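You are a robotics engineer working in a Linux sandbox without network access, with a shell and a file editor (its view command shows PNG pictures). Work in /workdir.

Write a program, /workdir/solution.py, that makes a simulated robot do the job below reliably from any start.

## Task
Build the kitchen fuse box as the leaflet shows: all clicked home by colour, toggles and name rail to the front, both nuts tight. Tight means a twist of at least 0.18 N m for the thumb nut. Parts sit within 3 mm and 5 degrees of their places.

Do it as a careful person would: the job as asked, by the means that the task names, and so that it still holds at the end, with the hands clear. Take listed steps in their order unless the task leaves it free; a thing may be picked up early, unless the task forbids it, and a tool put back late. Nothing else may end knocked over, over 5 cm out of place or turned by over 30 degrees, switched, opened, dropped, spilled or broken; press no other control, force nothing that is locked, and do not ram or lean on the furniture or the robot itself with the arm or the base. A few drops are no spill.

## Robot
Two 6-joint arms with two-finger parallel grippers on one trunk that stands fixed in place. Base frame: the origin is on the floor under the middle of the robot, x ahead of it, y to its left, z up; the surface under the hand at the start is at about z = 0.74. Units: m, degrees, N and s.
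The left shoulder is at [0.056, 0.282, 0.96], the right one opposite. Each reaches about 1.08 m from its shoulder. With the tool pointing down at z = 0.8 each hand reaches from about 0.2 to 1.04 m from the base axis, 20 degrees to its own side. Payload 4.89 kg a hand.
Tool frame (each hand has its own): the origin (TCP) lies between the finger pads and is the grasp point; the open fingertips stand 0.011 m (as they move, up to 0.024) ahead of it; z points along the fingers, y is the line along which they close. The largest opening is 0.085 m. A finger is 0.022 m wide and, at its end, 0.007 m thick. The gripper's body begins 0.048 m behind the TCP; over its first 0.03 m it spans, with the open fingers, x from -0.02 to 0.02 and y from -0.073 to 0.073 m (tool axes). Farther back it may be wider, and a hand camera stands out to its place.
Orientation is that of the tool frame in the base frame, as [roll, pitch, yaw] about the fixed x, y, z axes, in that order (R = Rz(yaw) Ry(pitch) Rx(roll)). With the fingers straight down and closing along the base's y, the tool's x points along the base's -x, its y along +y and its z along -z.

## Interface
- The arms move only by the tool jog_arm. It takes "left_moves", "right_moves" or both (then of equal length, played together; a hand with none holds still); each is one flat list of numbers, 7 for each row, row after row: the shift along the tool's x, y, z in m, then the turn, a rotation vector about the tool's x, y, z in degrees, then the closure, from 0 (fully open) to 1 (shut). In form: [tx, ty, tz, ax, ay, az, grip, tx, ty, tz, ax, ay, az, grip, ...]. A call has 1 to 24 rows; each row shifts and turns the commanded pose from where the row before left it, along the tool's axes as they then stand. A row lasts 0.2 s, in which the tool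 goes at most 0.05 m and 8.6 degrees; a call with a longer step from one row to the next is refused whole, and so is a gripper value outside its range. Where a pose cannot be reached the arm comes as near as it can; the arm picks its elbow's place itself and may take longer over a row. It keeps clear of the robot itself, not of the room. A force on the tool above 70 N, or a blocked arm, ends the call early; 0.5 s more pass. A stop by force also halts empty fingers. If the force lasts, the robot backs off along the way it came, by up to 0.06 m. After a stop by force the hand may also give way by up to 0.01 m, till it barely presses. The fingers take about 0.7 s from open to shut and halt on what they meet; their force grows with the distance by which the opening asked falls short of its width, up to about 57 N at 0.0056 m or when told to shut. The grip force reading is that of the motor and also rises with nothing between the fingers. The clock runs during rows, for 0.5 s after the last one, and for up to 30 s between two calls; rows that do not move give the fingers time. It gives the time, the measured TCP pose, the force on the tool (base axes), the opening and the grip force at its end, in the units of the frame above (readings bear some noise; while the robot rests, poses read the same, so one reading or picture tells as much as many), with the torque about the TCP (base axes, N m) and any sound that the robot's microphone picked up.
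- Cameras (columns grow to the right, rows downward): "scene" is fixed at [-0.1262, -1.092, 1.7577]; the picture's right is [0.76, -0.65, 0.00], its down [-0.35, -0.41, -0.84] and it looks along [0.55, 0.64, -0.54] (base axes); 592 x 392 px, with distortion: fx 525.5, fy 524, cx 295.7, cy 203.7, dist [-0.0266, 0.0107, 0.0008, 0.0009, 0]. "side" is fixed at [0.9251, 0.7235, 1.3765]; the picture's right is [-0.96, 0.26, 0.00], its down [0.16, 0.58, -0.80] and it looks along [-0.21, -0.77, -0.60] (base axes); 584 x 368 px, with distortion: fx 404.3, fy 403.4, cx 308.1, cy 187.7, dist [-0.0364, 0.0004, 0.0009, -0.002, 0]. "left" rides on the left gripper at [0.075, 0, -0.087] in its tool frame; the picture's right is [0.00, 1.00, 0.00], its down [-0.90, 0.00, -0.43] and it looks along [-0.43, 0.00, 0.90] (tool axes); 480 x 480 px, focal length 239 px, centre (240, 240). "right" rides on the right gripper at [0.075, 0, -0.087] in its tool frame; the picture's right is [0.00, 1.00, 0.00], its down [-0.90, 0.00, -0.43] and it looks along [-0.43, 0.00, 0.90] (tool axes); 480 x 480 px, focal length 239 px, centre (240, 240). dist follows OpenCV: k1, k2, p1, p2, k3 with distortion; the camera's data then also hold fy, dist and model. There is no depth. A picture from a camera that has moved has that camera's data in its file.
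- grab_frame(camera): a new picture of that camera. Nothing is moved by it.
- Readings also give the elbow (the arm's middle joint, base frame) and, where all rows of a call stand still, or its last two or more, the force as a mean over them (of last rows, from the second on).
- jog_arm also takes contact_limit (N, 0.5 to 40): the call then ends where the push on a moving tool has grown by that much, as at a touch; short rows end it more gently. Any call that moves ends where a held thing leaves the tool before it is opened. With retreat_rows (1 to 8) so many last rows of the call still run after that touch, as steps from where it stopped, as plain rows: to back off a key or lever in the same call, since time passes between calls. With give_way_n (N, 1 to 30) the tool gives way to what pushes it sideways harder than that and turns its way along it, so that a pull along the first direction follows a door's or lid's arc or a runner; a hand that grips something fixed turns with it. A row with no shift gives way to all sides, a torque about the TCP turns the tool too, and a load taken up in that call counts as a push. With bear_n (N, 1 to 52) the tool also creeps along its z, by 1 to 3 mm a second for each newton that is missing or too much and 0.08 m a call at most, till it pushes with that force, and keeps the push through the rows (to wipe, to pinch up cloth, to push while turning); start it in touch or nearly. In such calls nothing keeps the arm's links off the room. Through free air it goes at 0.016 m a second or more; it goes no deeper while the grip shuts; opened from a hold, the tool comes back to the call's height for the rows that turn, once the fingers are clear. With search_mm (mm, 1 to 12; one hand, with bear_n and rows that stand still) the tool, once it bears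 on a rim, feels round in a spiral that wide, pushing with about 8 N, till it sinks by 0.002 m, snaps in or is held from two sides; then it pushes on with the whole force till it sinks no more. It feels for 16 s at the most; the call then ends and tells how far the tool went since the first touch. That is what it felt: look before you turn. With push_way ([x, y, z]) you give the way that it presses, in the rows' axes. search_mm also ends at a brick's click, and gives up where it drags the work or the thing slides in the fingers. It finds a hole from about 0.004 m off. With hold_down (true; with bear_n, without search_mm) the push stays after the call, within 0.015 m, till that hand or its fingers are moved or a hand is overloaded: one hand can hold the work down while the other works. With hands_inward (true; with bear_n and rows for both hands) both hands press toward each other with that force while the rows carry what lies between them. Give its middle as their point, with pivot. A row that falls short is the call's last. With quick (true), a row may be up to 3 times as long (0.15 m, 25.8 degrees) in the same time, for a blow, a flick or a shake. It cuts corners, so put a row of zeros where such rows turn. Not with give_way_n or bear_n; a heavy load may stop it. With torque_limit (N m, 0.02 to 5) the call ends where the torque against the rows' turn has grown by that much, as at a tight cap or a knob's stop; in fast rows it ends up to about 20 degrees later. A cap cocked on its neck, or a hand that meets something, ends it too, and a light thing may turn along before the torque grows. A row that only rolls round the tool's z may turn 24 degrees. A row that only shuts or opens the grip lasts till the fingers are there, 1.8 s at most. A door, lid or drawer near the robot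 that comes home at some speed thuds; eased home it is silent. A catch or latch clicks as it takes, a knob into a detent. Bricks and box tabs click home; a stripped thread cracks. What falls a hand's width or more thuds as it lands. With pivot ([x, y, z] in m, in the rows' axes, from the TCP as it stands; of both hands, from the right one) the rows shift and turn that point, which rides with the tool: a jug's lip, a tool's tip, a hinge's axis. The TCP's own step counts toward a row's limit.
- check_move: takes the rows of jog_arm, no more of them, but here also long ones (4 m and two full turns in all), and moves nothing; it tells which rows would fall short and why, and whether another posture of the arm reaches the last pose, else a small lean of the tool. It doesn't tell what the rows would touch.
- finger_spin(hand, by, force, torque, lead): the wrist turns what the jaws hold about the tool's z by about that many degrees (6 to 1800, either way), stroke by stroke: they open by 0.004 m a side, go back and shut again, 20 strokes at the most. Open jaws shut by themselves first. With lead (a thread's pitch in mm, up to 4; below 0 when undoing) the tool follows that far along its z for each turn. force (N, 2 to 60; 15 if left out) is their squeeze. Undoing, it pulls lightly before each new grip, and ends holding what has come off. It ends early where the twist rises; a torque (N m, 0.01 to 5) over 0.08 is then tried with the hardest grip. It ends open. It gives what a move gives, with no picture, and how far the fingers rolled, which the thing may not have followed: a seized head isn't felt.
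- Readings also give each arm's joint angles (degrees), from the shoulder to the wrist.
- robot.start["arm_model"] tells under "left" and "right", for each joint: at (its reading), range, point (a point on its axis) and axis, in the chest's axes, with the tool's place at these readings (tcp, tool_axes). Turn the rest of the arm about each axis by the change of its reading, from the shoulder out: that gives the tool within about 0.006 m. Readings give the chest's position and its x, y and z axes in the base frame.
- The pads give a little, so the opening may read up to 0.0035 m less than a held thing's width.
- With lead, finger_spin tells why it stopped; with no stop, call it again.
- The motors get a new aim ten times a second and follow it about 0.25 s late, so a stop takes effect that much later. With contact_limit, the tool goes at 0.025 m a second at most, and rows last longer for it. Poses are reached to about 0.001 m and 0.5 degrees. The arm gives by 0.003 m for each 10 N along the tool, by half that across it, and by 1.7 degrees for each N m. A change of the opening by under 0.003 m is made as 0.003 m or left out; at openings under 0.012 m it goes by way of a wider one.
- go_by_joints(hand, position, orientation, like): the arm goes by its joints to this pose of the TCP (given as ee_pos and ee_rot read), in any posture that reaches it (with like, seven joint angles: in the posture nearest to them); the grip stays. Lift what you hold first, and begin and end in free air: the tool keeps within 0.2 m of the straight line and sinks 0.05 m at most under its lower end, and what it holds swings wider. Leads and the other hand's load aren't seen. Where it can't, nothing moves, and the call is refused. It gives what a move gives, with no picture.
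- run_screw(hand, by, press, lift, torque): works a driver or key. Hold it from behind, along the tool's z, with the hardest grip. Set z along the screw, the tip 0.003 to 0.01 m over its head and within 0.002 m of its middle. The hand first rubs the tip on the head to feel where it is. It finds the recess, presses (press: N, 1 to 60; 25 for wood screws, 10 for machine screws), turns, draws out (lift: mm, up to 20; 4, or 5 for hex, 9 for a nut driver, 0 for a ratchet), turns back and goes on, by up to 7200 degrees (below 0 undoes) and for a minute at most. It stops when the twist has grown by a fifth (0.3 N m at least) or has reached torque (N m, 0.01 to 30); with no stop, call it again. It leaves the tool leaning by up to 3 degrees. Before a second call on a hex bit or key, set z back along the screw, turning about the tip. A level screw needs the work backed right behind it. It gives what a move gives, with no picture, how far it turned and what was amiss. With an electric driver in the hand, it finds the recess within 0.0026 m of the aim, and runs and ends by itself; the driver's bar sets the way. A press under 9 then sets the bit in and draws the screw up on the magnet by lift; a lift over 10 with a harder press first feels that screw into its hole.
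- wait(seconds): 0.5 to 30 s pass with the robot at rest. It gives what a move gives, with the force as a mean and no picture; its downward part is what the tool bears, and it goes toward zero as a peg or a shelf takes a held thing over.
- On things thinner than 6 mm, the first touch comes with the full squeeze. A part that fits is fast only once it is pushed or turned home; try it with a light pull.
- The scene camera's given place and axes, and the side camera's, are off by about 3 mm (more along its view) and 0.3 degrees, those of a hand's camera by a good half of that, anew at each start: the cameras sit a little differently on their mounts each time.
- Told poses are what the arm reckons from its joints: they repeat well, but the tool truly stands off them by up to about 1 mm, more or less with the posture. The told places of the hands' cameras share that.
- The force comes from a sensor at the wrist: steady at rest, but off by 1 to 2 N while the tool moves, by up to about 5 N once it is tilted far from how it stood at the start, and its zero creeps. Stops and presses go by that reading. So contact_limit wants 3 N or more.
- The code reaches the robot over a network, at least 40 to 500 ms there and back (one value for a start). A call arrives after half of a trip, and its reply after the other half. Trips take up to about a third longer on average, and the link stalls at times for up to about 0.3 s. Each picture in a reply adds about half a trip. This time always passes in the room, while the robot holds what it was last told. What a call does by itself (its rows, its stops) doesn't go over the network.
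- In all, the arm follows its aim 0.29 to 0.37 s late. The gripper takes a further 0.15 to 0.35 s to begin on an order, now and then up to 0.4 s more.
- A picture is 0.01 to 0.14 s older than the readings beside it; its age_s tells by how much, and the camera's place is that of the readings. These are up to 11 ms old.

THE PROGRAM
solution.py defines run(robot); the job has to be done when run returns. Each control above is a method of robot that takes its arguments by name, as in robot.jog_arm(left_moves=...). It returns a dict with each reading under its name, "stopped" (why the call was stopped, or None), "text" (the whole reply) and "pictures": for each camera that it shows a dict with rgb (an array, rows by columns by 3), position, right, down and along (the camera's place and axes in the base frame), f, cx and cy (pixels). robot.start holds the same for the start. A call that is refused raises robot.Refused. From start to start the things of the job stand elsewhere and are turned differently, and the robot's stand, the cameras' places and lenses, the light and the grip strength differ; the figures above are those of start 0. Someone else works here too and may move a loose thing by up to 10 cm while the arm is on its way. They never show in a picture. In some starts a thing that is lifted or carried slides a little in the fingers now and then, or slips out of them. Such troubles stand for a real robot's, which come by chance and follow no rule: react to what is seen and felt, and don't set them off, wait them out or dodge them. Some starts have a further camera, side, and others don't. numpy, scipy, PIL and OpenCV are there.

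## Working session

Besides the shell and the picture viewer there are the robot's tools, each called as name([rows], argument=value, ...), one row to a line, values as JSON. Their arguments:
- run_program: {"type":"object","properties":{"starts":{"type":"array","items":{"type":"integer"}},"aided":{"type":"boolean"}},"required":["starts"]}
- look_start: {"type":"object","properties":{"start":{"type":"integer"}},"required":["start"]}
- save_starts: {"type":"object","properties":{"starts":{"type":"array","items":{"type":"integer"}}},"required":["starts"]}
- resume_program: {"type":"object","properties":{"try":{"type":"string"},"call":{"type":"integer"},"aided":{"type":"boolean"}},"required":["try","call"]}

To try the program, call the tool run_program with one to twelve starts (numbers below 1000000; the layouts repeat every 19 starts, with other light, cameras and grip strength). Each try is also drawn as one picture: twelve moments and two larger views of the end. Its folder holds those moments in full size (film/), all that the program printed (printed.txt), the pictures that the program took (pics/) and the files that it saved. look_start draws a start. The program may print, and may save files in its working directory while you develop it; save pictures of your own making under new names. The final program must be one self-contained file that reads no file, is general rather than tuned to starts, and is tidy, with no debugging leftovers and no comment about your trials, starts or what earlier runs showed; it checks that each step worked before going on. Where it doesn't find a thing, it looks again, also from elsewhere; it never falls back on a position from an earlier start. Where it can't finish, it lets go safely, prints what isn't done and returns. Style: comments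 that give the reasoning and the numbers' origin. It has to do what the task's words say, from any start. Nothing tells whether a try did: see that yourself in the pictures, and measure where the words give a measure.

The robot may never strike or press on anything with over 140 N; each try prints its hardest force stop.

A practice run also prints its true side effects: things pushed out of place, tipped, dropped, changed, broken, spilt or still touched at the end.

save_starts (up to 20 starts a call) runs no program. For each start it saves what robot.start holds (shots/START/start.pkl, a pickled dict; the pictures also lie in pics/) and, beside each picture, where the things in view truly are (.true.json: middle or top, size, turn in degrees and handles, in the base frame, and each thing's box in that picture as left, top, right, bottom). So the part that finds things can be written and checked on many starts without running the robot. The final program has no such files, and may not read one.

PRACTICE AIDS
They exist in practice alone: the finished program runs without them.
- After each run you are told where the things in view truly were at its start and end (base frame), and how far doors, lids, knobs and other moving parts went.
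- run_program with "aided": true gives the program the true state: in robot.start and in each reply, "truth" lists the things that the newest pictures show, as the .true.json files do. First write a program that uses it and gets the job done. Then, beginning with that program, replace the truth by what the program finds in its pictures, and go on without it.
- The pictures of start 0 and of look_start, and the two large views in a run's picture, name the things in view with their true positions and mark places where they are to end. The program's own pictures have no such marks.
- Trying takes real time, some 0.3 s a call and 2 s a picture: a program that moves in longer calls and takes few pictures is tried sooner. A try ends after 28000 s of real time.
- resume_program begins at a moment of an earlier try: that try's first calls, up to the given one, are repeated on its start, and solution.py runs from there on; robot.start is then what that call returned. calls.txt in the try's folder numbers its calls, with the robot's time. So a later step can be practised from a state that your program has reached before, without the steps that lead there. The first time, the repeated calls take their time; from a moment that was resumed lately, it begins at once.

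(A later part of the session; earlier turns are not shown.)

```bash
cd /workdir; wc -l src/*; ls runs | tail -15
```

```text
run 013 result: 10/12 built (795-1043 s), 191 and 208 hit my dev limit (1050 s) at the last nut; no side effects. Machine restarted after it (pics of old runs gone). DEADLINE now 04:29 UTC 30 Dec
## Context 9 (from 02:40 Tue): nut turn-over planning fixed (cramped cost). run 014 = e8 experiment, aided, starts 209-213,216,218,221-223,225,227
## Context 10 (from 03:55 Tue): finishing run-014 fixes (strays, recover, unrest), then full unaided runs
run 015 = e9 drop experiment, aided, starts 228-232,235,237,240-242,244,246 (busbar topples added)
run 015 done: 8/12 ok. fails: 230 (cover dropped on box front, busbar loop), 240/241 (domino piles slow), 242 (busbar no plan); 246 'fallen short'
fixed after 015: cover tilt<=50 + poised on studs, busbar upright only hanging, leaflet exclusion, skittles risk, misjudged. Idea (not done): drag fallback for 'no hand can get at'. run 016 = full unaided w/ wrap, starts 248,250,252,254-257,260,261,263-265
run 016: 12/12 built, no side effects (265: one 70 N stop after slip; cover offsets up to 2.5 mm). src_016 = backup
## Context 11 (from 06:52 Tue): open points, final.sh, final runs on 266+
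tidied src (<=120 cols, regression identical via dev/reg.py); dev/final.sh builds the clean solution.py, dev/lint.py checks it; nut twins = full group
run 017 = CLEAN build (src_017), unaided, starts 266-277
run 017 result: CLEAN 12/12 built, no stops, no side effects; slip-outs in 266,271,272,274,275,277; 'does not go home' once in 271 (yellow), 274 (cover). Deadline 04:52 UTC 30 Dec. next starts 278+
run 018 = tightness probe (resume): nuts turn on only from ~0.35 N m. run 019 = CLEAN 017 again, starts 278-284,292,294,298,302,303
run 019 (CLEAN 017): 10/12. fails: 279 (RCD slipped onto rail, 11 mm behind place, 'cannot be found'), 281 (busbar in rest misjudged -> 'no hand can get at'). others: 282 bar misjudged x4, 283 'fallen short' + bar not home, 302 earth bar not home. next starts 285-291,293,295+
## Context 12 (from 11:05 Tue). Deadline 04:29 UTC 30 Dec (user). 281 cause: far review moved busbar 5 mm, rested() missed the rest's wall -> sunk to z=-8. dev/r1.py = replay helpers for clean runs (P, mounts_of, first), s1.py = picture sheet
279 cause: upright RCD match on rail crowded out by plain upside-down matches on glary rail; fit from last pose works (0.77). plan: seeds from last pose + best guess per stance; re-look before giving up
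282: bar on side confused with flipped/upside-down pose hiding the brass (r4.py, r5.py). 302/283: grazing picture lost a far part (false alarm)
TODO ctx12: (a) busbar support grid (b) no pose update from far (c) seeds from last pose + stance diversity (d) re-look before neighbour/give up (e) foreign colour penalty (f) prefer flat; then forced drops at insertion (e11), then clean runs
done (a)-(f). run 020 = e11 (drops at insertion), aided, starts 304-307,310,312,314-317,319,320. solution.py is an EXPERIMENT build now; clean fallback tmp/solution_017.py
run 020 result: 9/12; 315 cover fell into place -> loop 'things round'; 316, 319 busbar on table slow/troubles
   141 src/a_geom.py
   181 src/b_parts.py
   154 src/c_arm.py
   294 src/d_motion.py
   522 src/e_vision.py
   196 src/f_plan.py
   289 src/g_world.py
   503 src/h_job.py
  2280 total
019_start298
019_start302
019_start303
020_start304
020_start305
020_start306
020_start307
020_start310
020_start312
020_start314
020_start315
020_start316
020_start317
020_start319
020_start320
```

```bash
cd /workdir; cat dev/lg.sh; cat dev/final.sh; cat dev/b.sh; cat dev/e11.py; cat dev/wrap.py
```

```text
#!/bin/bash
# lg.sh run [from-t] [to-t] [grep -v pattern]
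sed '/Traceback/,$d' /workdir/runs/$1/log.txt | awk -v a=${2:-0} -v b=${3:-9999} '$1>=a && $1<=b' | grep -Ev "${4:-XXXX}" | sed -E 's/ +/ /g; s/\[ /[/g; s/ \]/]/g; s/^ //; s/\.[0-9] c[0-9]+//; s/-0\.([] ])/0\1/g; s/([0-9])\.([] ])/\1\2/g; s/(\.[0-9])[0-9]([] ][^a-z0-9]|\])/\1\2/g; s/stopped in row//; s/; the commanded pose is now the measured one//' | cut -c1-170
#!/bin/bash
# clean build: all of src without the dev lines -> solution.py
cd /workdir; cat src/*.py | grep -v '#D$' > ${1:-solution.py}
#!/bin/bash
# b.sh extra-files... : all of src + extras -> solution.py
cd /workdir; cat src/*.py "$@" > solution.py

# ---- experiment: chosen steps, with the part let go just over its place
_RCD = [[646,-197],[685,-136],[605,-250],[705,-250],[661,-361],[844,134],[521,-296],[780,-95],[596,-113],[747,-269],[602,-145],[506,-33],[755,-150],[755,-200],[879,-266],[736,-318],[513,19],[664,-177],[818,-250]]
_A = ([0,1,2,3,4], [0,1,2,3,4])
_PLAN = {0: _A, 1: _A, 8: _A, 10: _A,
         2: (range(2,10), [2,5,8,9]), 3: (range(2,10), [2,4,8,9]), 12: (range(2,10), [3,7,8,9]), 13: (range(2,10), [2,6,8,9]), 15: (range(2,10), [2,3,8,9]),
         6: (range(2,12), [9,10,11]), 11: (range(2,12), [9,10,11]), 16: (range(2,12), [8,10,11])}
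_D = dict(drop=False, rng=None)
_seat = Job.seat
def _seat2(self, move, place):
    if not _D['drop']: return _seat(self, move, place)
    _D['drop'] = False
    arm, world, kind, rng = self.arm, self.world, move.part.kind, _D['rng']
    spot = min([place @ t for t in kind.twins], key=lambda s: apart(world.box.frame @ s, move.target)[1])
    at = lambda o: world.box.frame @ shifted(spot, o) @ inverse(arm.hold)
    self.travel(at(kind.entry[0]))
    off = kind.entry[-1] + (rng.uniform(0, 3) if len(kind.entry) > 2 else rng.uniform(-5, 5), rng.uniform(-8, 8), 0)
    if len(kind.entry) > 2:
        off[2] += 2; off[1] -= rng.choice([0, 0, 25])
    if kind is COVER: off = np.array([rng.uniform(-4, 4), rng.uniform(-4, 4), rng.uniform(60, 85)])
    if kind is BUSBAR: off[1] = rng.uniform(-8, 2); off[2] += 5
    goal = at(off); goal = turned(goal, world.box.frame[:3, 0] * rng.uniform(-5, 5), goal[:3, 3])
    arm.line(goal, contact_limit=5)
    log('DROP', kind.name, off, (inverse(world.box.frame) @ move.part.frame - spot)[:3, 3])
    c = max(0, 1 - (arm.width + 9) / OPEN)
    arm.send([[0, 0, 0, 0, 0, 0, c]] * 3 + [[0, 0, -14, 0, 0, 0, c]] * 2 + [[0, 0, 0, 0, 0, 0, 1]])
    raise Trouble('drop failed')
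def _screw2(self, place): self.arm.load = None
Job.seat, Job.screw_down = _seat2, _screw2
def _build(self):
    c = [np.array(t['centre'][:2]) * 1000 for t in self.robot.start['truth'] if t['name'] == 'earth leakage switch']
    L = int(np.linalg.norm(np.array(_RCD) - c[0], axis=1).argmin()) if c else 0
    log('LAYOUT', L); _D['rng'] = np.random.default_rng(100 + L)
    for self.arm in self.arms:
        self.picture(self.robot.start["pictures"][self.arm.side])
        if self.arm is self.arms[0]: self.park()
    steps, drops = _PLAN.get(L, _A); _S['built'] = []
    for i in steps:
        kind, place = STEPS[i]; log('STEP', kind.name); _D['drop'] = i in drops
        self.fit_in(kind, pose(place)); self.done += 1; _S['built'] = _S['built'] + [i]
Job.build = _build
_LIMIT = 950


# ---- dev logging
import time as _time, traceback as _tb
np.set_printoptions(precision=2, suppress=True, linewidth=200)
_LIMIT = 1600
_S = dict(t=0, calls=0, truth=None, pics=2, out=None)
def log(*a):
    if a[0] == 'TROUBLE': _S['tr'] = _S.get('tr', 0) + 1
    if _S['out'] is None: _S['out'] = open('log.txt', 'w')
    print('%6.1f c%d' % (_S['t'], _S['calls']), *[round(float(x), 2) if isinstance(x, (float, np.floating)) else x for x in a], file=_S['out'], flush=True)
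_NAMES = {'cover': 'fuse box cover', 'yellow breaker': 'hob breaker', 'blue breaker': 'appliance breaker', 'grey breaker': 'socket breaker', 'red breaker': 'light breaker', 'busbar': 'comb busbar'}
def note(job, picture):
    import pickle
    arm = job.arm; w = job.world
    st = dict(side=arm.side, mount=arm.mount, opening=arm.opening, site=w.site, box=w.box.frame, done=job.done, built=_S.get('built'), leaning=[bool(p.pictures) for p in w.parts], load=arm.load and arm.load.kind.name, hold=arm.hold,
              parts=[(p.kind.name, p.frame) for p in w.parts], truth=_S['truth'], t=_S['t'], pic=_S['pics'], tool=picture.tool)
    with open('notes.pkl', 'ab') as f: pickle.dump(st, f)
    msg = ''
    if arm.load is not None and _S['truth']:
        k = arm.load.kind; mid = apply(arm.load.frame, k.shape.middle)
        c = [t for t in _S['truth'] if t['name'] == _NAMES.get(k.name, k.name)]
        if c:
            t = min(c, key=lambda t: np.linalg.norm(np.array(t['centre']) * 1000 - mid))
            msg = ('true-est', arm.tool[:3, :3].T @ (np.array(t['centre']) * 1000 - mid), 'tilt', t['tilt'])
    log('  pic', _S['pics'], arm.side, *msg)
class _Limit(BaseException): pass
class _Spy:
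    def __init__(s, r): s.r = r; s.start = r.start; s.Refused = r.Refused
    def __getattr__(s, n):
        def f(**k):
            if _S['t'] > _LIMIT or _S.get('tr', 0) > 14: raise _Limit('dev limit')
            r = getattr(s.r, n)(**k); _S['calls'] += 1
            if 't' in r: _S['t'] = r['t']
            if n == 'finger_spin': log('  SPIN', k, r['text'][-420:].replace(chr(10), ' | '))
            if n == 'grab_frame': _S['truth'] = r.get('truth'); _S['pics'] += 1
            if r.get('stopped') and 'changed by as much' not in r['stopped']: log('  STOP', r['stopped'])
            if 'heard' in r.get('text', '') and 'snap' not in r['text']: log('  HEARD', [l for l in r['text'].splitlines() if 'heard' in l])
            return r
        return f
_run = run
def run(robot):
    try: _run(_Spy(robot))
    except _Limit: log('LIMIT'); print('dev limit')
    log('END cpu', _time.process_time())
```

```bash
cd /workdir; cat src/g_world.py
```

```text
# ---------------------------------------------------------------------------------------------------- what lies where

# Till the box is found, the hands stay above everything; while a part is missing, above the tallest part.
TALLEST = 85
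EVERYTHING = Shape([box((250, 1500), (-900, 900), (0, MAT + 210), "table")], spacing=500)
ANY_PART = Shape([box((-410, 410), (-390, 215), (TABLE, TALLEST), "table")], spacing=500)
BEHIND = Shape(LEAFLET, spacing=200)


class Part:
    def __init__(self, kind, frame, score):
        self.kind, self.frame, self.score = kind, frame, score
        self.pictures = []  # for a part that leans: those from which its pose was worked out


def separation(a, b):
    return b.kind.bulk.distance(apply(inverse(b.frame) @ a.frame, a.kind.bulk.edge_points)).min()


def clash(a, b):
    """Whether two parts would take up the same room."""
    def reaches_into(one, other):
        core = 0.6 * one.kind.bulk.edge_points + 0.4 * one.kind.centre
        return other.kind.bulk.distance(apply(inverse(other.frame) @ one.frame, core)).min() < -1

    distance = np.linalg.norm(apply(a.frame, a.kind.shape.middle) - apply(b.frame, b.kind.shape.middle))
    return distance < a.kind.shape.radius + b.kind.shape.radius and (reaches_into(a, b) or reaches_into(b, a))


def same_pose(kind, a, b):
    """Whether two poses of a part are within 10 mm and 20 degrees of each other, its twins considered."""
    centre = pose(kind.centre)
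    return any(np.less(apart(a @ centre, b @ twin @ centre), (10, 20)).all() for twin in kind.twins)


def level(frame):
    """The level pose on the mat that has the same place and heading."""
    return pose((*frame[:2, 3], MAT), turn(np.degrees(np.arctan2(frame[1, 0], frame[0, 0])) * Z))


class World:
    """What the pictures have told so far: the workplace, the box as far as it is built, and the loose parts."""

    def __init__(self):
        self.site = None  # the pose of the furniture, which is that of the box when first seen
        self.box = Part(BASE, None, 0)
        self.parts = []
        self.needed = collections.Counter(kind for kind, _ in STEPS)
        self.leads = []  # the places that call for a closer look
        self.inspected = []  # and those that have had one in the present search
        self.glimpses = []  # what has looked somewhat like a missing part
        self.refuted = []  # the parts that a later picture did not show where they had been seen
        self.last_known = {}  # for each kind, the pose in which one was lost

    def at_hand(self, kind):
        return [part for part in self.parts if part.kind is kind]

    def missing(self):
        return self.needed - collections.Counter(part.kind for part in self.parts)

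    def has_room(self, part):
        return not any(clash(part, other) for other in self.parts)

    def note_lead(self, part):
        place = apply(part.frame, part.kind.centre)[:2]
        if all(np.linalg.norm(place - lead) > 60 for lead in self.leads):
            self.leads.append(place)

    def lose(self, part):
        self.parts.remove(part)
        self.last_known[part.kind] = part.frame
        self.note_lead(part)

    def build_in(self, part, place):
        """From now on the part belongs to the box, and helps to tell where that is."""
        solids = self.box.kind.solids + [(apply(place, corners), colour) for corners, colour in part.kind.solids]
        self.box.kind = Kind("box", solids, None, BASE.centre, [])
        self.parts.remove(part)
        self.needed[part.kind] -= 1

    def skittles(self, without):
        """Where breakers stand loose, in the furniture's frame."""
        return [(inverse(self.site) @ part.frame)[:2, 3] for part in self.parts
                if part.kind in BREAKERS.values() and part.frame[2, 2] > 0.9 and part is not without]

    def scene(self, *without):
        return [(WORKPLACE, self.site)] + [(p.kind.shape, p.frame) for p in [self.box] + self.parts if p not in without]

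    def obstacles(self, without=None, unknown=False):
        if self.site is None:
            return Obstacles([(EVERYTHING, np.eye(4))])
        fixed = [(shape, self.site) for shape in [WORKPLACE, BEHIND] + [ANY_PART] * unknown]
        return Obstacles(fixed + [(p.kind.bulk, p.frame) for p in [self.box] + self.parts if p is not without])

    def free_places(self, part, rotation):
        """The poses on the bare table in front of the board in which a part, turned that way, is clear of all else."""
        kind = part.kind
        corners = (kind.bulk.corners - kind.centre) @ rotation.T @ self.site[:3, :3]
        y, z = min(-225, -155 - corners[:, 1].max()), TABLE - corners[:, 2].min()
        for x in (0, -150, 150, -270, 270):
            there = Part(kind, pose(apply(self.site, (x, y, z)) - rotation @ kind.centre, rotation), 0)
            near = [other for other in self.parts if other is not part and apart(there.frame, other.frame)[0] < 380]
            gaps = (min(separation(there, other), separation(other, there)) for other in near)
            if y + corners[:, 1].min() > -375 and all(gap > 45 for gap in gaps):
                yield there.frame

    def find_box(self, picture):
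        """Searches the whole picture for the box."""
        overhead, kind = Overhead(picture, (250, -550), (1250, 550), []), self.box.kind
        score, share, frame = best_of(
            fit_lying([picture], kind, frame, [(WORKPLACE, frame if self.site is None else self.site)])
            for _, frame in overhead.matches(kind, 0, 3))
        log('find_box %.2f %.2f' % (score, share), frame[:3, 3])  #D
        if score > SEEN and share > 0.6:
            self.box.frame, self.box.score = level(frame), score

    def sight_box(self, picture):
        """Fits the box near where it was. It is loose and may have been nudged."""
        kind, scene, start = self.box.kind, self.scene(self.box), level(self.box.frame)
        seen = fitted([picture], kind, start, scene, (2.5, 2.5, 0.7, 0.15, 0.15, 1), 5)
        if seen.score < 0.5:
            wider = fit([picture], kind.shape, start, scene, (8, 8, 0.5, 0.1, 0.1, 4), 16)
            other = fitted([picture], kind, wider, scene, (3, 3, 0.7, 0.15, 0.15, 2), 5)
            seen = other if other.score > seen.score + 0.12 else seen
        log('   box %.2f %.2f' % seen[:2], (inverse(self.site) @ seen.frame)[:3, 3], turn_of(inverse(self.site) @ seen.frame))  #D
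        return seen

    def follow_box(self, picture):
        """Corrects the box's pose by a picture that shows a part of it."""
        seen = self.sight_box(picture)
        if seen.score < 0.25:
            self.box.score = 0
            raise Changed("the box is not where it was")
        self.box.frame = seen.frame

    def was_refuted(self, part):
        return any(other.kind is part.kind and same_pose(part.kind, part.frame, other.frame) for other in self.refuted)

    def review(self, picture, chosen=None):
        """Corrects the pose of the chosen part, and checks that the others in the picture are where they were.

        A part that is hidden is not doubted, nor is one that was found again where it had been missed.
        """
        for part in sorted(self.parts, key=lambda part: part is chosen):
            kind, scene, proven = part.kind, self.scene(part), self.was_refuted(part)
            score, share = agreement(picture, kind, part.frame, scene)
            if share < 0.3 or (part is not chosen and (share < 0.7 or score > 0.35 or proven)):
                continue
            if not part.pictures:
                seen = fit_lying([picture], kind, part.frame, scene, 7)
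            elif part is chosen:
                part.pictures = [picture] + part.pictures[-5:]
                seen = nudged(picture, kind, fit_leaning(part.pictures, kind, part.frame, scene).frame, scene)
            else:
                seen = nudged(picture, kind, part.frame, scene)
            log('   review', part.kind.name, '%.2f %.2f' % (seen.score, share), (seen.frame - part.frame)[:3, 3], turn_of(seen.frame @ inverse(part.frame)))  #D
            # A fit that lands far off may have met the wrong edges; only the chosen part gets a second look anyway.
            if seen.score > 0.36 and (part is chosen or same_pose(kind, part.frame, seen.frame)):
                # From afar a picture can bear a pose out, but not better it.
                if part is chosen or np.linalg.norm(part.frame[:3, 3] - picture.eye) < 350:
                    part.frame, part.score = seen.frame, max(seen.score, SEEN if part is chosen else part.score)
            elif not (proven and seen.score > 0.2):
                self.refuted.append(part)
                self.lose(part)

    def on_table(self, part):
        """The leaflet's pictures, behind the board, are not parts. Only a bar lies near enough to fall off there."""
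        x, y, z = apply(inverse(self.site) @ part.frame, part.kind.centre)
        return z > TABLE - 10 and (abs(x) > 260 or y < (235 if part.kind in BARS else 200))

    def guesses(self, overhead, kind, stances, floors, count):
        """That many different poses of a kind of part whose templates match, the best first.

        A stance's later matches rank lower, or a plain one that suits any pale patch would crowd out the rest.
        """
        matches, scene, frames = [], self.scene(), []
        for stance in stances:
            own = [match for floor in floors for match in overhead.matches(kind, stance, self.needed[kind] + 2, floor)]
            matches += [(match - 0.02 * rank, frame)
                        for rank, (match, frame) in enumerate(sorted(own, key=lambda match: -match[0])) if match > 0.45]
        for _, frame in sorted(matches, key=lambda match: -match[0])[:12 * count]:
            if len(frames) < count:
                # The cover is large enough for its match to tell its height.
                part = Part(kind, frame if kind is COVER else rested(overhead.picture, kind, frame, scene), 0)
                new = not any(same_pose(kind, part.frame, other) for other in frames)
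                if new and self.on_table(part) and self.has_room(part):
                    frames.append(part.frame)
        return frames

    def short_falls(self, picture, kind, place):
        """The poses round a place in which a lost part would be if it had only dropped a little way and stayed so."""
        frame = self.last_known.get(kind)
        if frame is None or np.linalg.norm(frame[:2, 3] - place) > 100:
            return []
        offsets = itertools.product((0, -9, 9), (0, -9, 9), [0])  # as far apart as a fit reaches
        return [rested(picture, kind, shifted(frame, offset), self.scene()) for offset in offsets]

    def accept(self, pictures, found, known=()):
        """Takes the best explanations first; each new one has to hold with the others in the scene.

        A leaning pose has more freedom to suit the pictures than a flat one, so it has to suit them better.
        """
        def merit(part):
            return part.score + 0.05 * (part in known) - 0.04 * bool(part.pictures)

        for part in sorted([*known, *found], key=merit, reverse=True):
            # Several pictures give a wrong pose of a boxy part up to 0.5.
            enough = SURE if self.was_refuted(part) and part not in known else SEEN + 0.05 * (len(pictures) > 1)
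            if part.score >= enough and self.missing()[part.kind] and self.has_room(part):
                score, share, _ = judged(pictures, part.kind, part.frame, self.scene())
                if part in known or (score > 0.42 - 0.12 * (len(pictures) > 1) and share > 0.42):
                    self.parts.append(part)
                    if part not in known: log('   found', part.kind.name, '%.2f' % part.score, apply(inverse(self.site) @ part.frame, part.kind.shape.middle), 'up', part.frame[2, :3])  #D
        if not self.missing():
            self.leads = []

    def search(self, picture, contested=(), usual=False):
        """Looks for missing parts that lie flat, and for a better pose for those contested parts that are in doubt.

        usual: only as they are laid out for work, which is upright or, for some, on the side.
        """
        doubtful = [part for part in contested if part in self.parts and part.score < SURE and not part.pictures]
        self.parts = [part for part in self.parts if part not in doubtful]
        scene, corners, found = self.scene(), apply(self.site, [(-450, -430, 0), (450, 300, 0)]), []
        overhead = Overhead(picture, corners.min(0), corners.max(0), [] if usual else scene)
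        for kind in self.missing():
            stances = range({SWITCH: 3, NEUTRAL_BAR: 2, EARTH_BAR: 2}.get(kind, 1) if usual else len(kind.rests))
            for frame in self.guesses(overhead, kind, stances, [0], 5):
                score, share, frame = fit_lying([picture], kind, frame, scene)
                # One picture cannot tell a part on top of another from that other one.
                grounded = apply(frame, kind.bulk.corners)[:, 2].min() < MAT + (15 if kind is BUSBAR else 3)
                found.append(Part(kind, frame, score * min(1, 0.3 + share) * (share > 0.5 and grounded)))
        self.accept([picture], found, doubtful)
        for part in found:
            if part in self.parts and not steady(part.kind, part.frame, self.scene(part)):
                self.lose(part)
        self.glimpses += [part for part in found if part.score > 0.2 and part not in self.parts]

    def likely_places(self, kind, glimpses):
        """Where something like a kind of part has been glimpsed that is nothing else, the most alike first."""
        places = []
        for part in sorted(glimpses, key=lambda part: -part.score):
            place = apply(part.frame, kind.centre)[:2]
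            new = all(np.linalg.norm(place - other) > 55 for other in places + self.inspected + self.leads)
            if part.kind is kind and new and self.has_room(part):
                places.append(place)
        return places

    def study(self, pictures, place):
        """Takes in pictures of a place where something has happened. A fallen part may hide or have shifted the box."""
        box = self.sight_box(pictures[0])
        if box.share > 0.6 and box.score > 0.5:
            self.box.frame = box.frame
        elif box.share > 0.6:
            self.find_box(pictures[0])
        self.review(pictures[0])
        self.search_closely(pictures, place)

    def search_closely(self, pictures, place):
        """Looks for the missing parts round a place, however they may have fallen, in pictures from several sides.

        The many ways of leaning, and then another picture's templates, are tried only while a part is in doubt.
        """
        first, last = (Overhead(pictures[i], place - 170, place + 170, self.scene()) for i in (0, -1))
        found = []
        for overhead, leaning in ((first, False), (first, True), (last, False)):
            self.parts = [part for part in self.parts if part not in found or part.score > SURE]
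            scene = self.scene()
            for kind in self.missing():
                stances = range(len(kind.rests), len(kind.stances)) if leaning else range(len(kind.rests))
                frames = self.guesses(overhead, kind, stances, (-5, 30, 75)[:3 - leaning], 16 if leaning else 10)
                if overhead is first and not leaning:
                    frames += self.short_falls(pictures[0], kind, place)
                for frame in frames:
                    score, _, frame = fit_leaning(pictures, kind, frame, scene)
                    part = Part(kind, frame, score)
                    resting = apart(frame, rested(pictures[0], kind, frame, scene))[0] < 7
                    if not (resting and lies_flat(kind, frame) and steady(kind, frame, scene)):
                        part.pictures = pictures
                    # The cover may be poised on the studs, which are too thin to count as ground.
                    if self.on_table(part) and (resting or (kind is COVER and separation(self.box, part) < 3)):
                        found.append(part)
            self.accept(pictures, [part for part in found if part not in self.parts])
        self.inspected.append(place)
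        for kind in self.missing():  # what looks promising gets a look of its own
            for lead in self.likely_places(kind, [part for part in found if part.score > 0.33])[:1]:
                self.leads.append(lead)
```

```bash
cd /workdir; sed -n 1,260p src/h_job.py
```

```text
# ---------------------------------------------------------------------------------------------------- the job

PARK = np.array((430, -620, 1090))  # for the right hand: beside the table, out of the other arm's way
# Where to look for parts, in the box's frame: the first three views cover the board, the rest also the table.
LOOKOUTS = [(250, 15), (0, 50), (-250, 25), (-270, -90), (0, -130), (250, -130),
            (200, 130), (-130, 150), (200, -270), (-200, -270)]
SIGHTS = [-Z] + [unit((x, y, -2.4)) for x, y in ((1, 0.9), (1, -0.9), (-1, 0))]  # the ways to look at a fallen part
TIGHT = 0.27  # N m: half as much again as the task asks for
PATIENCE = 3200  # s: about four minutes for each of the 13 steps


class Job:
    def __init__(self, robot):
        self.robot, self.world = robot, World()
        self.arms = [Arm(robot, side) for side in ("left", "right")]
        self.arm = self.arms[0]  # the one at work; the other is parked
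        self.done = 0  # how many of the steps
        self.touched = None  # the part that the present try has come close to
        self.misjudged = set()  # the kinds of part that a close picture has shown otherwise than expected
        self.doubted = set()  # and those that have had a second look because no hand seemed to get at them

    # ------------------------------------------------------------ getting about and looking

    def travel(self, goal, opening=None):
        arm, world = self.arm, self.world
        arm.travel(goal, world.obstacles(arm.load), opening, world.site, world.skittles(arm.load))

    def fly(self, goal):
        """Takes the empty hand to a pose, all the way above any part that may lie unseen."""
        arm = self.arm
        above = raised(arm.side, arm.tool, arm.points(), MAT + TALLEST + 18)
        if above is not None and apart(above, arm.tool)[0] > 3:
            arm.line(above, step=30)
        arm.travel(goal, self.world.obstacles(unknown=True), OPEN)

    def park(self):
        self.fly(pose(PARK * mirror(self.arm.side), DOWN))

    def use(self, arm):
        if arm is not self.arm:
            self.park()
            self.arm = arm

    def picture(self, shot=None):
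        """A picture of the working hand's camera. Its first clear one with open fingers tells where that sits."""
        arm = self.arm
        shot = shot or self.robot.grab_frame(camera=arm.side)["pictures"][arm.side]
        if arm.mount is CAMERA and arm.opening > OPEN - 1:
            arm.mount = find_mount(shot)
        picture = Picture(shot, arm.mount, arm.opening)
        arm.locate(picture.tool)
        note(self, picture)  #D
        return picture

    def look_at(self, target, distance, way=-Z):
        """A picture of a point from about that far and along about that way; None if no hand can get there."""
        obstacles = self.world.obstacles(unknown=True)
        views = [(*view_of(arm, obstacles, np.array(target, float), distance, way), arm) for arm in self.arms]
        _, tool, arm = min(views, key=lambda view: view[0] + (0 if view[2] is self.arm else 90))
        if tool is None:
            return None
        self.use(arm)
        self.fly(tool)
        return self.picture()

    def find_box(self):
        world = self.world
        targets = [(740, 0), (880, 0), (560, 0), (700, 220), (700, -220)]
        for x, y in targets if world.site is None else [world.box.frame[:2, 3]] + targets:
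            picture = self.look_at((x, y, MAT), 480 if world.site is None else 380)
            if picture is not None:
                world.find_box(picture)
            if world.box.score:
                if world.site is None:
                    world.site = world.box.frame
                return
        raise GiveUp("the box cannot be found")

    def inspect(self, place):
        """Looks at a place from several sides, for parts that have fallen or been knocked over there."""
        distance = 370 if self.world.missing()[COVER] else 270  # the cover would fill a closer picture
        pictures = [self.look_at((*place, MAT + 20), distance, way) for way in SIGHTS]
        pictures = [picture for picture in pictures if picture is not None]
        log('  inspect', apply(inverse(self.world.site), (*place, MAT))[:2], len(pictures))  #D
        if pictures:
            self.world.study(pictures, np.array(place))

    def follow_leads(self):
        for _ in range(4):
            if self.world.leads:
                self.inspect(self.world.leads.pop(0))

    def find_parts(self, kind):
        """Looks from one place after another for all that is missing, and most closely for the kind needed next."""
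        world = self.world
        lookouts = apply(world.site, [(x, y, 0) for x, y in LOOKOUTS])
        if not self.done and not world.parts:
            for target in lookouts[:3]:
                picture = self.look_at(target, 320)
                if picture is not None:
                    world.search(picture, world.parts, usual=True)
        for target in [*lookouts[3:], *lookouts[:3]]:
            self.follow_leads()
            picture = self.look_at(target, 270) if world.missing() else None
            if picture is not None:
                world.review(picture)
                world.search(picture, world.parts)
        for lost in world.missing():
            everywhere = list(lookouts[:, :2]) * (lost is kind and not world.at_hand(kind))
            for place in world.likely_places(lost, world.glimpses)[:2] + everywhere:
                if world.missing()[lost]:
                    self.inspect(place)
                    self.follow_leads()
        world.leads, world.inspected, world.glimpses = [], [], []

    # ------------------------------------------------------------ moving a part

    def plan(self, kind, place, unrest):
        """The next move for a step: straight to the place if a grasp allows it, else to a better start."""
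        world = self.world

        def cheapest(parts, targets, box=None, skew=(0, 0)):
            moves = [best_move(self.arms, self.arm, part, targets(part), world.obstacles(part), box, unrest, skew)
                     for part in parts]
            return min((move for move in moves if move), key=lambda move: move.cost, default=None)

        def home(part):
            return [(world.box.frame @ place @ twin, 0) for twin in part.kind.twins if twin[2, 2] > 0]

        def all_round(part, stance):
            rotations = [turn(yaw * Z) @ stance[:3, :3] for yaw in range(0, 360, 30)]
            return [frame for rotation in rotations for frame in world.free_places(part, rotation)]

        def set_down(part, count=None):
            """Poses on the bare table, each with the cost of the moves that it leaves to be made."""
            rests, targets = part.kind.rests[part.kind is BUSBAR:][:count], []  # a busbar is upright only in its rest
            middles = [pose(apply(world.site, (0, -225, TABLE)), turn(yaw * Z)) @ rests[0] for yaw in range(0, 360, 30)]
            for rest in rests:
                frames = [frame for frame in all_round(part, rest) if max(apart(frame, part.frame)) > 12]
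                if frames:
                    places = np.array([apply(frame, part.kind.centre) for frame in frames])
                    # The part that is needed stays far from the table's edges; others make room for it.
                    costs = 0.04 * np.linalg.norm(places - part.frame[:3, 3], axis=1)
                    costs += np.abs(apply(inverse(world.site), places)[:, 0]) * (0.04 if part.kind is kind else -0.08)
                    if rest is not rests[0] and part.kind is kind:
                        righting = grasps_of(kind).righting_costs(frames, middles, world.site)
                        costs += np.minimum(righting, 260 - 60 * rest[2, 2])
                    targets += zip(frames, costs)
            return targets

        def toppled(part):
            return [(frame, 100 * rank + 0.04 * apart(frame, part.frame)[0])
                    for rank, tilted in enumerate(kind.topples) for frame in all_round(part, tilted)]

        def choices():
            yield cheapest([part for part in strays if part.kind is not kind], set_down)
            wanted = [part for part in strays if part.kind is kind] or world.at_hand(kind)
            yield cheapest(wanted, home, world.box.frame)
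            yield cheapest(wanted, lambda part: set_down(part, 1))
            yield cheapest(wanted, toppled)
            yield cheapest(wanted, set_down)
            for skew in SKEWS:
                yield cheapest(wanted, set_down, skew=skew)
            if wanted and kind not in self.doubted:
                self.doubted.add(kind)
                for part in wanted:
                    world.lose(part)
                raise Changed("the %s seems to be out of reach" % kind.name)
            # Last of all, a neighbour is taken away that hems the part in or, if it is not to be seen, may lie on it.
            gaps = {other: separation(wanted[0], other) if wanted else 100 * (not other.pictures)
                    for other in world.parts if other not in wanted}
            for other in sorted(gaps, key=gaps.get):
                if gaps[other] < 100 and other.kind is not NUT:
                    yield cheapest([other], set_down)

        # What has fallen on to the box, or into the way that leads there, goes first.
        way_in = [Part(kind, world.box.frame @ shifted(place, offset), 0) for offset in np.linspace(*kind.entry[:2], 3)]
        strays = [part for part in world.parts if any(separation(part, other) < 3 for other in [world.box] + way_in)]
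        move = next((move for move in choices() if move), None)
        if move is None:
            raise GiveUp(("no hand can get at the %s" if world.at_hand(kind) else "the %s cannot be found") % kind.name)
        log(' plan', move.part.kind.name, move.arm.side, 'seat' if move.seats else 'put', move.facts, 'lean %.0f %.0f' % (lean_of(move.part.frame @ move.grasp), lean_of(move.target @ move.grasp)), 'w', move.width, move.opening, move.release, 'tip', apply(move.grasp, reach_of_tips(move.width) * Z))  #D
        return move

    def feel_way(self, goal, what):
        """Goes straight to a pose, slowly and ready to stop at a touch. One stop may be the sensor's noise."""
        for _ in range(2):
            if not self.arm.line(goal, contact_limit=6) or apart(self.arm.tool, goal)[0] < 3:
                return
            log('   touch', apart(self.arm.tool, goal)[0], self.arm.force)  #D
        raise Trouble("something is in the way " + what)

    def pick(self, move):
        self.use(move.arm)
        arm, world, part, planned = self.arm, self.world, move.part, move.part.frame
        self.travel(backed(planned @ move.approach, STANDOFF), move.opening)
        picture = self.picture()
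        world.review(picture, part)
        if world.leads or part.score < SURE:
            world.search(picture, [part])
        distance, angle = apart(planned, part.frame)
        if part in world.parts and (distance > 6 or angle > 7):
            if part.kind in self.misjudged:  # single pictures may go on disagreeing, so it gets a look from all sides
                world.lose(part)
            self.misjudged.add(part.kind)
        if world.leads or part not in world.parts or distance > 6 or angle > 7:
            raise Changed("things round the %s are not as they were seen" % part.kind.name)
        goal, self.touched = part.frame @ move.approach, part
        if distance > 1.5 or angle > 2:
            arm.line(backed(goal, STANDOFF - 15))
        self.feel_way(goal, "of the fingers")
        # 8 mm short of the width gives the full grip. If wide fingers missed and shut, their tips would come forward.
        arm.set_opening(move.width - 8 if move.width > 20 else 0)
        log('   shut', arm.opening, arm.force)  #D
        if not move.width - 3.8 < arm.opening < move.width + 2.5:
            raise Trouble("the fingers have missed the %s" % part.kind.name)
        arm.closure = 1
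        # Shutting has centred the part between the pads and set it square to them.
        hold = inverse(arm.tool) @ part.frame
        hold = turned(hold, np.degrees(np.cross(hold[:3, :3] @ move.grasp[:3, 1], Y)), 15 * Z)
        arm.load, arm.width, part.pictures = part, move.width, []
        arm.hold = shifted(hold, -apply(hold, move.grasp[:3, 3])[1] * Y)

    def lift(self):
        """Returns whether the load has come free. The first stop may be its weight."""
        arm = self.arm
        lifted = shifted(arm.tool, HOVER * Z)
        if arm.line(lifted, contact_limit=9) and arm.line(lifted, contact_limit=9):
            self.let_go(min(OPEN, arm.width + 6))
            return False
        return True

    def check_hold(self, picture):
        """Corrects the load's pose in the fingers. Returns whether it has slid."""
        arm, part = self.arm, self.arm.load
        score, _, frame = fit_held(picture, part.kind, part.frame, self.world.scene(part))
        distance, angle = apart(part.frame, frame)
        if score < 0.2:
            raise Trouble("the %s does not sit in the fingers as it did" % part.kind.name)
        arm.hold, part.frame = inverse(arm.tool) @ frame, frame
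        return distance > 2.5 or angle > 4

    def let_go(self, opening):
        self.arm.load = None
        self.arm.set_opening(opening)
        self.arm.line(backed(self.arm.tool, RETREAT), step=16)

    def lower(self, goal):
        """Lowers the load toward a pose till it stands. An early touch, as after a slide, has to come twice."""
        arm = self.arm
        for _ in range(4):
            height = arm.tool[2, 3]
            touched = arm.line(shifted(goal, -7 * Z), contact_limit=4)
            if not (touched and goal[2, 3] + 3 < arm.tool[2, 3] < height - 1.5):
                return

    def put(self, target, opening):
        """Sets the load down on the table."""
```

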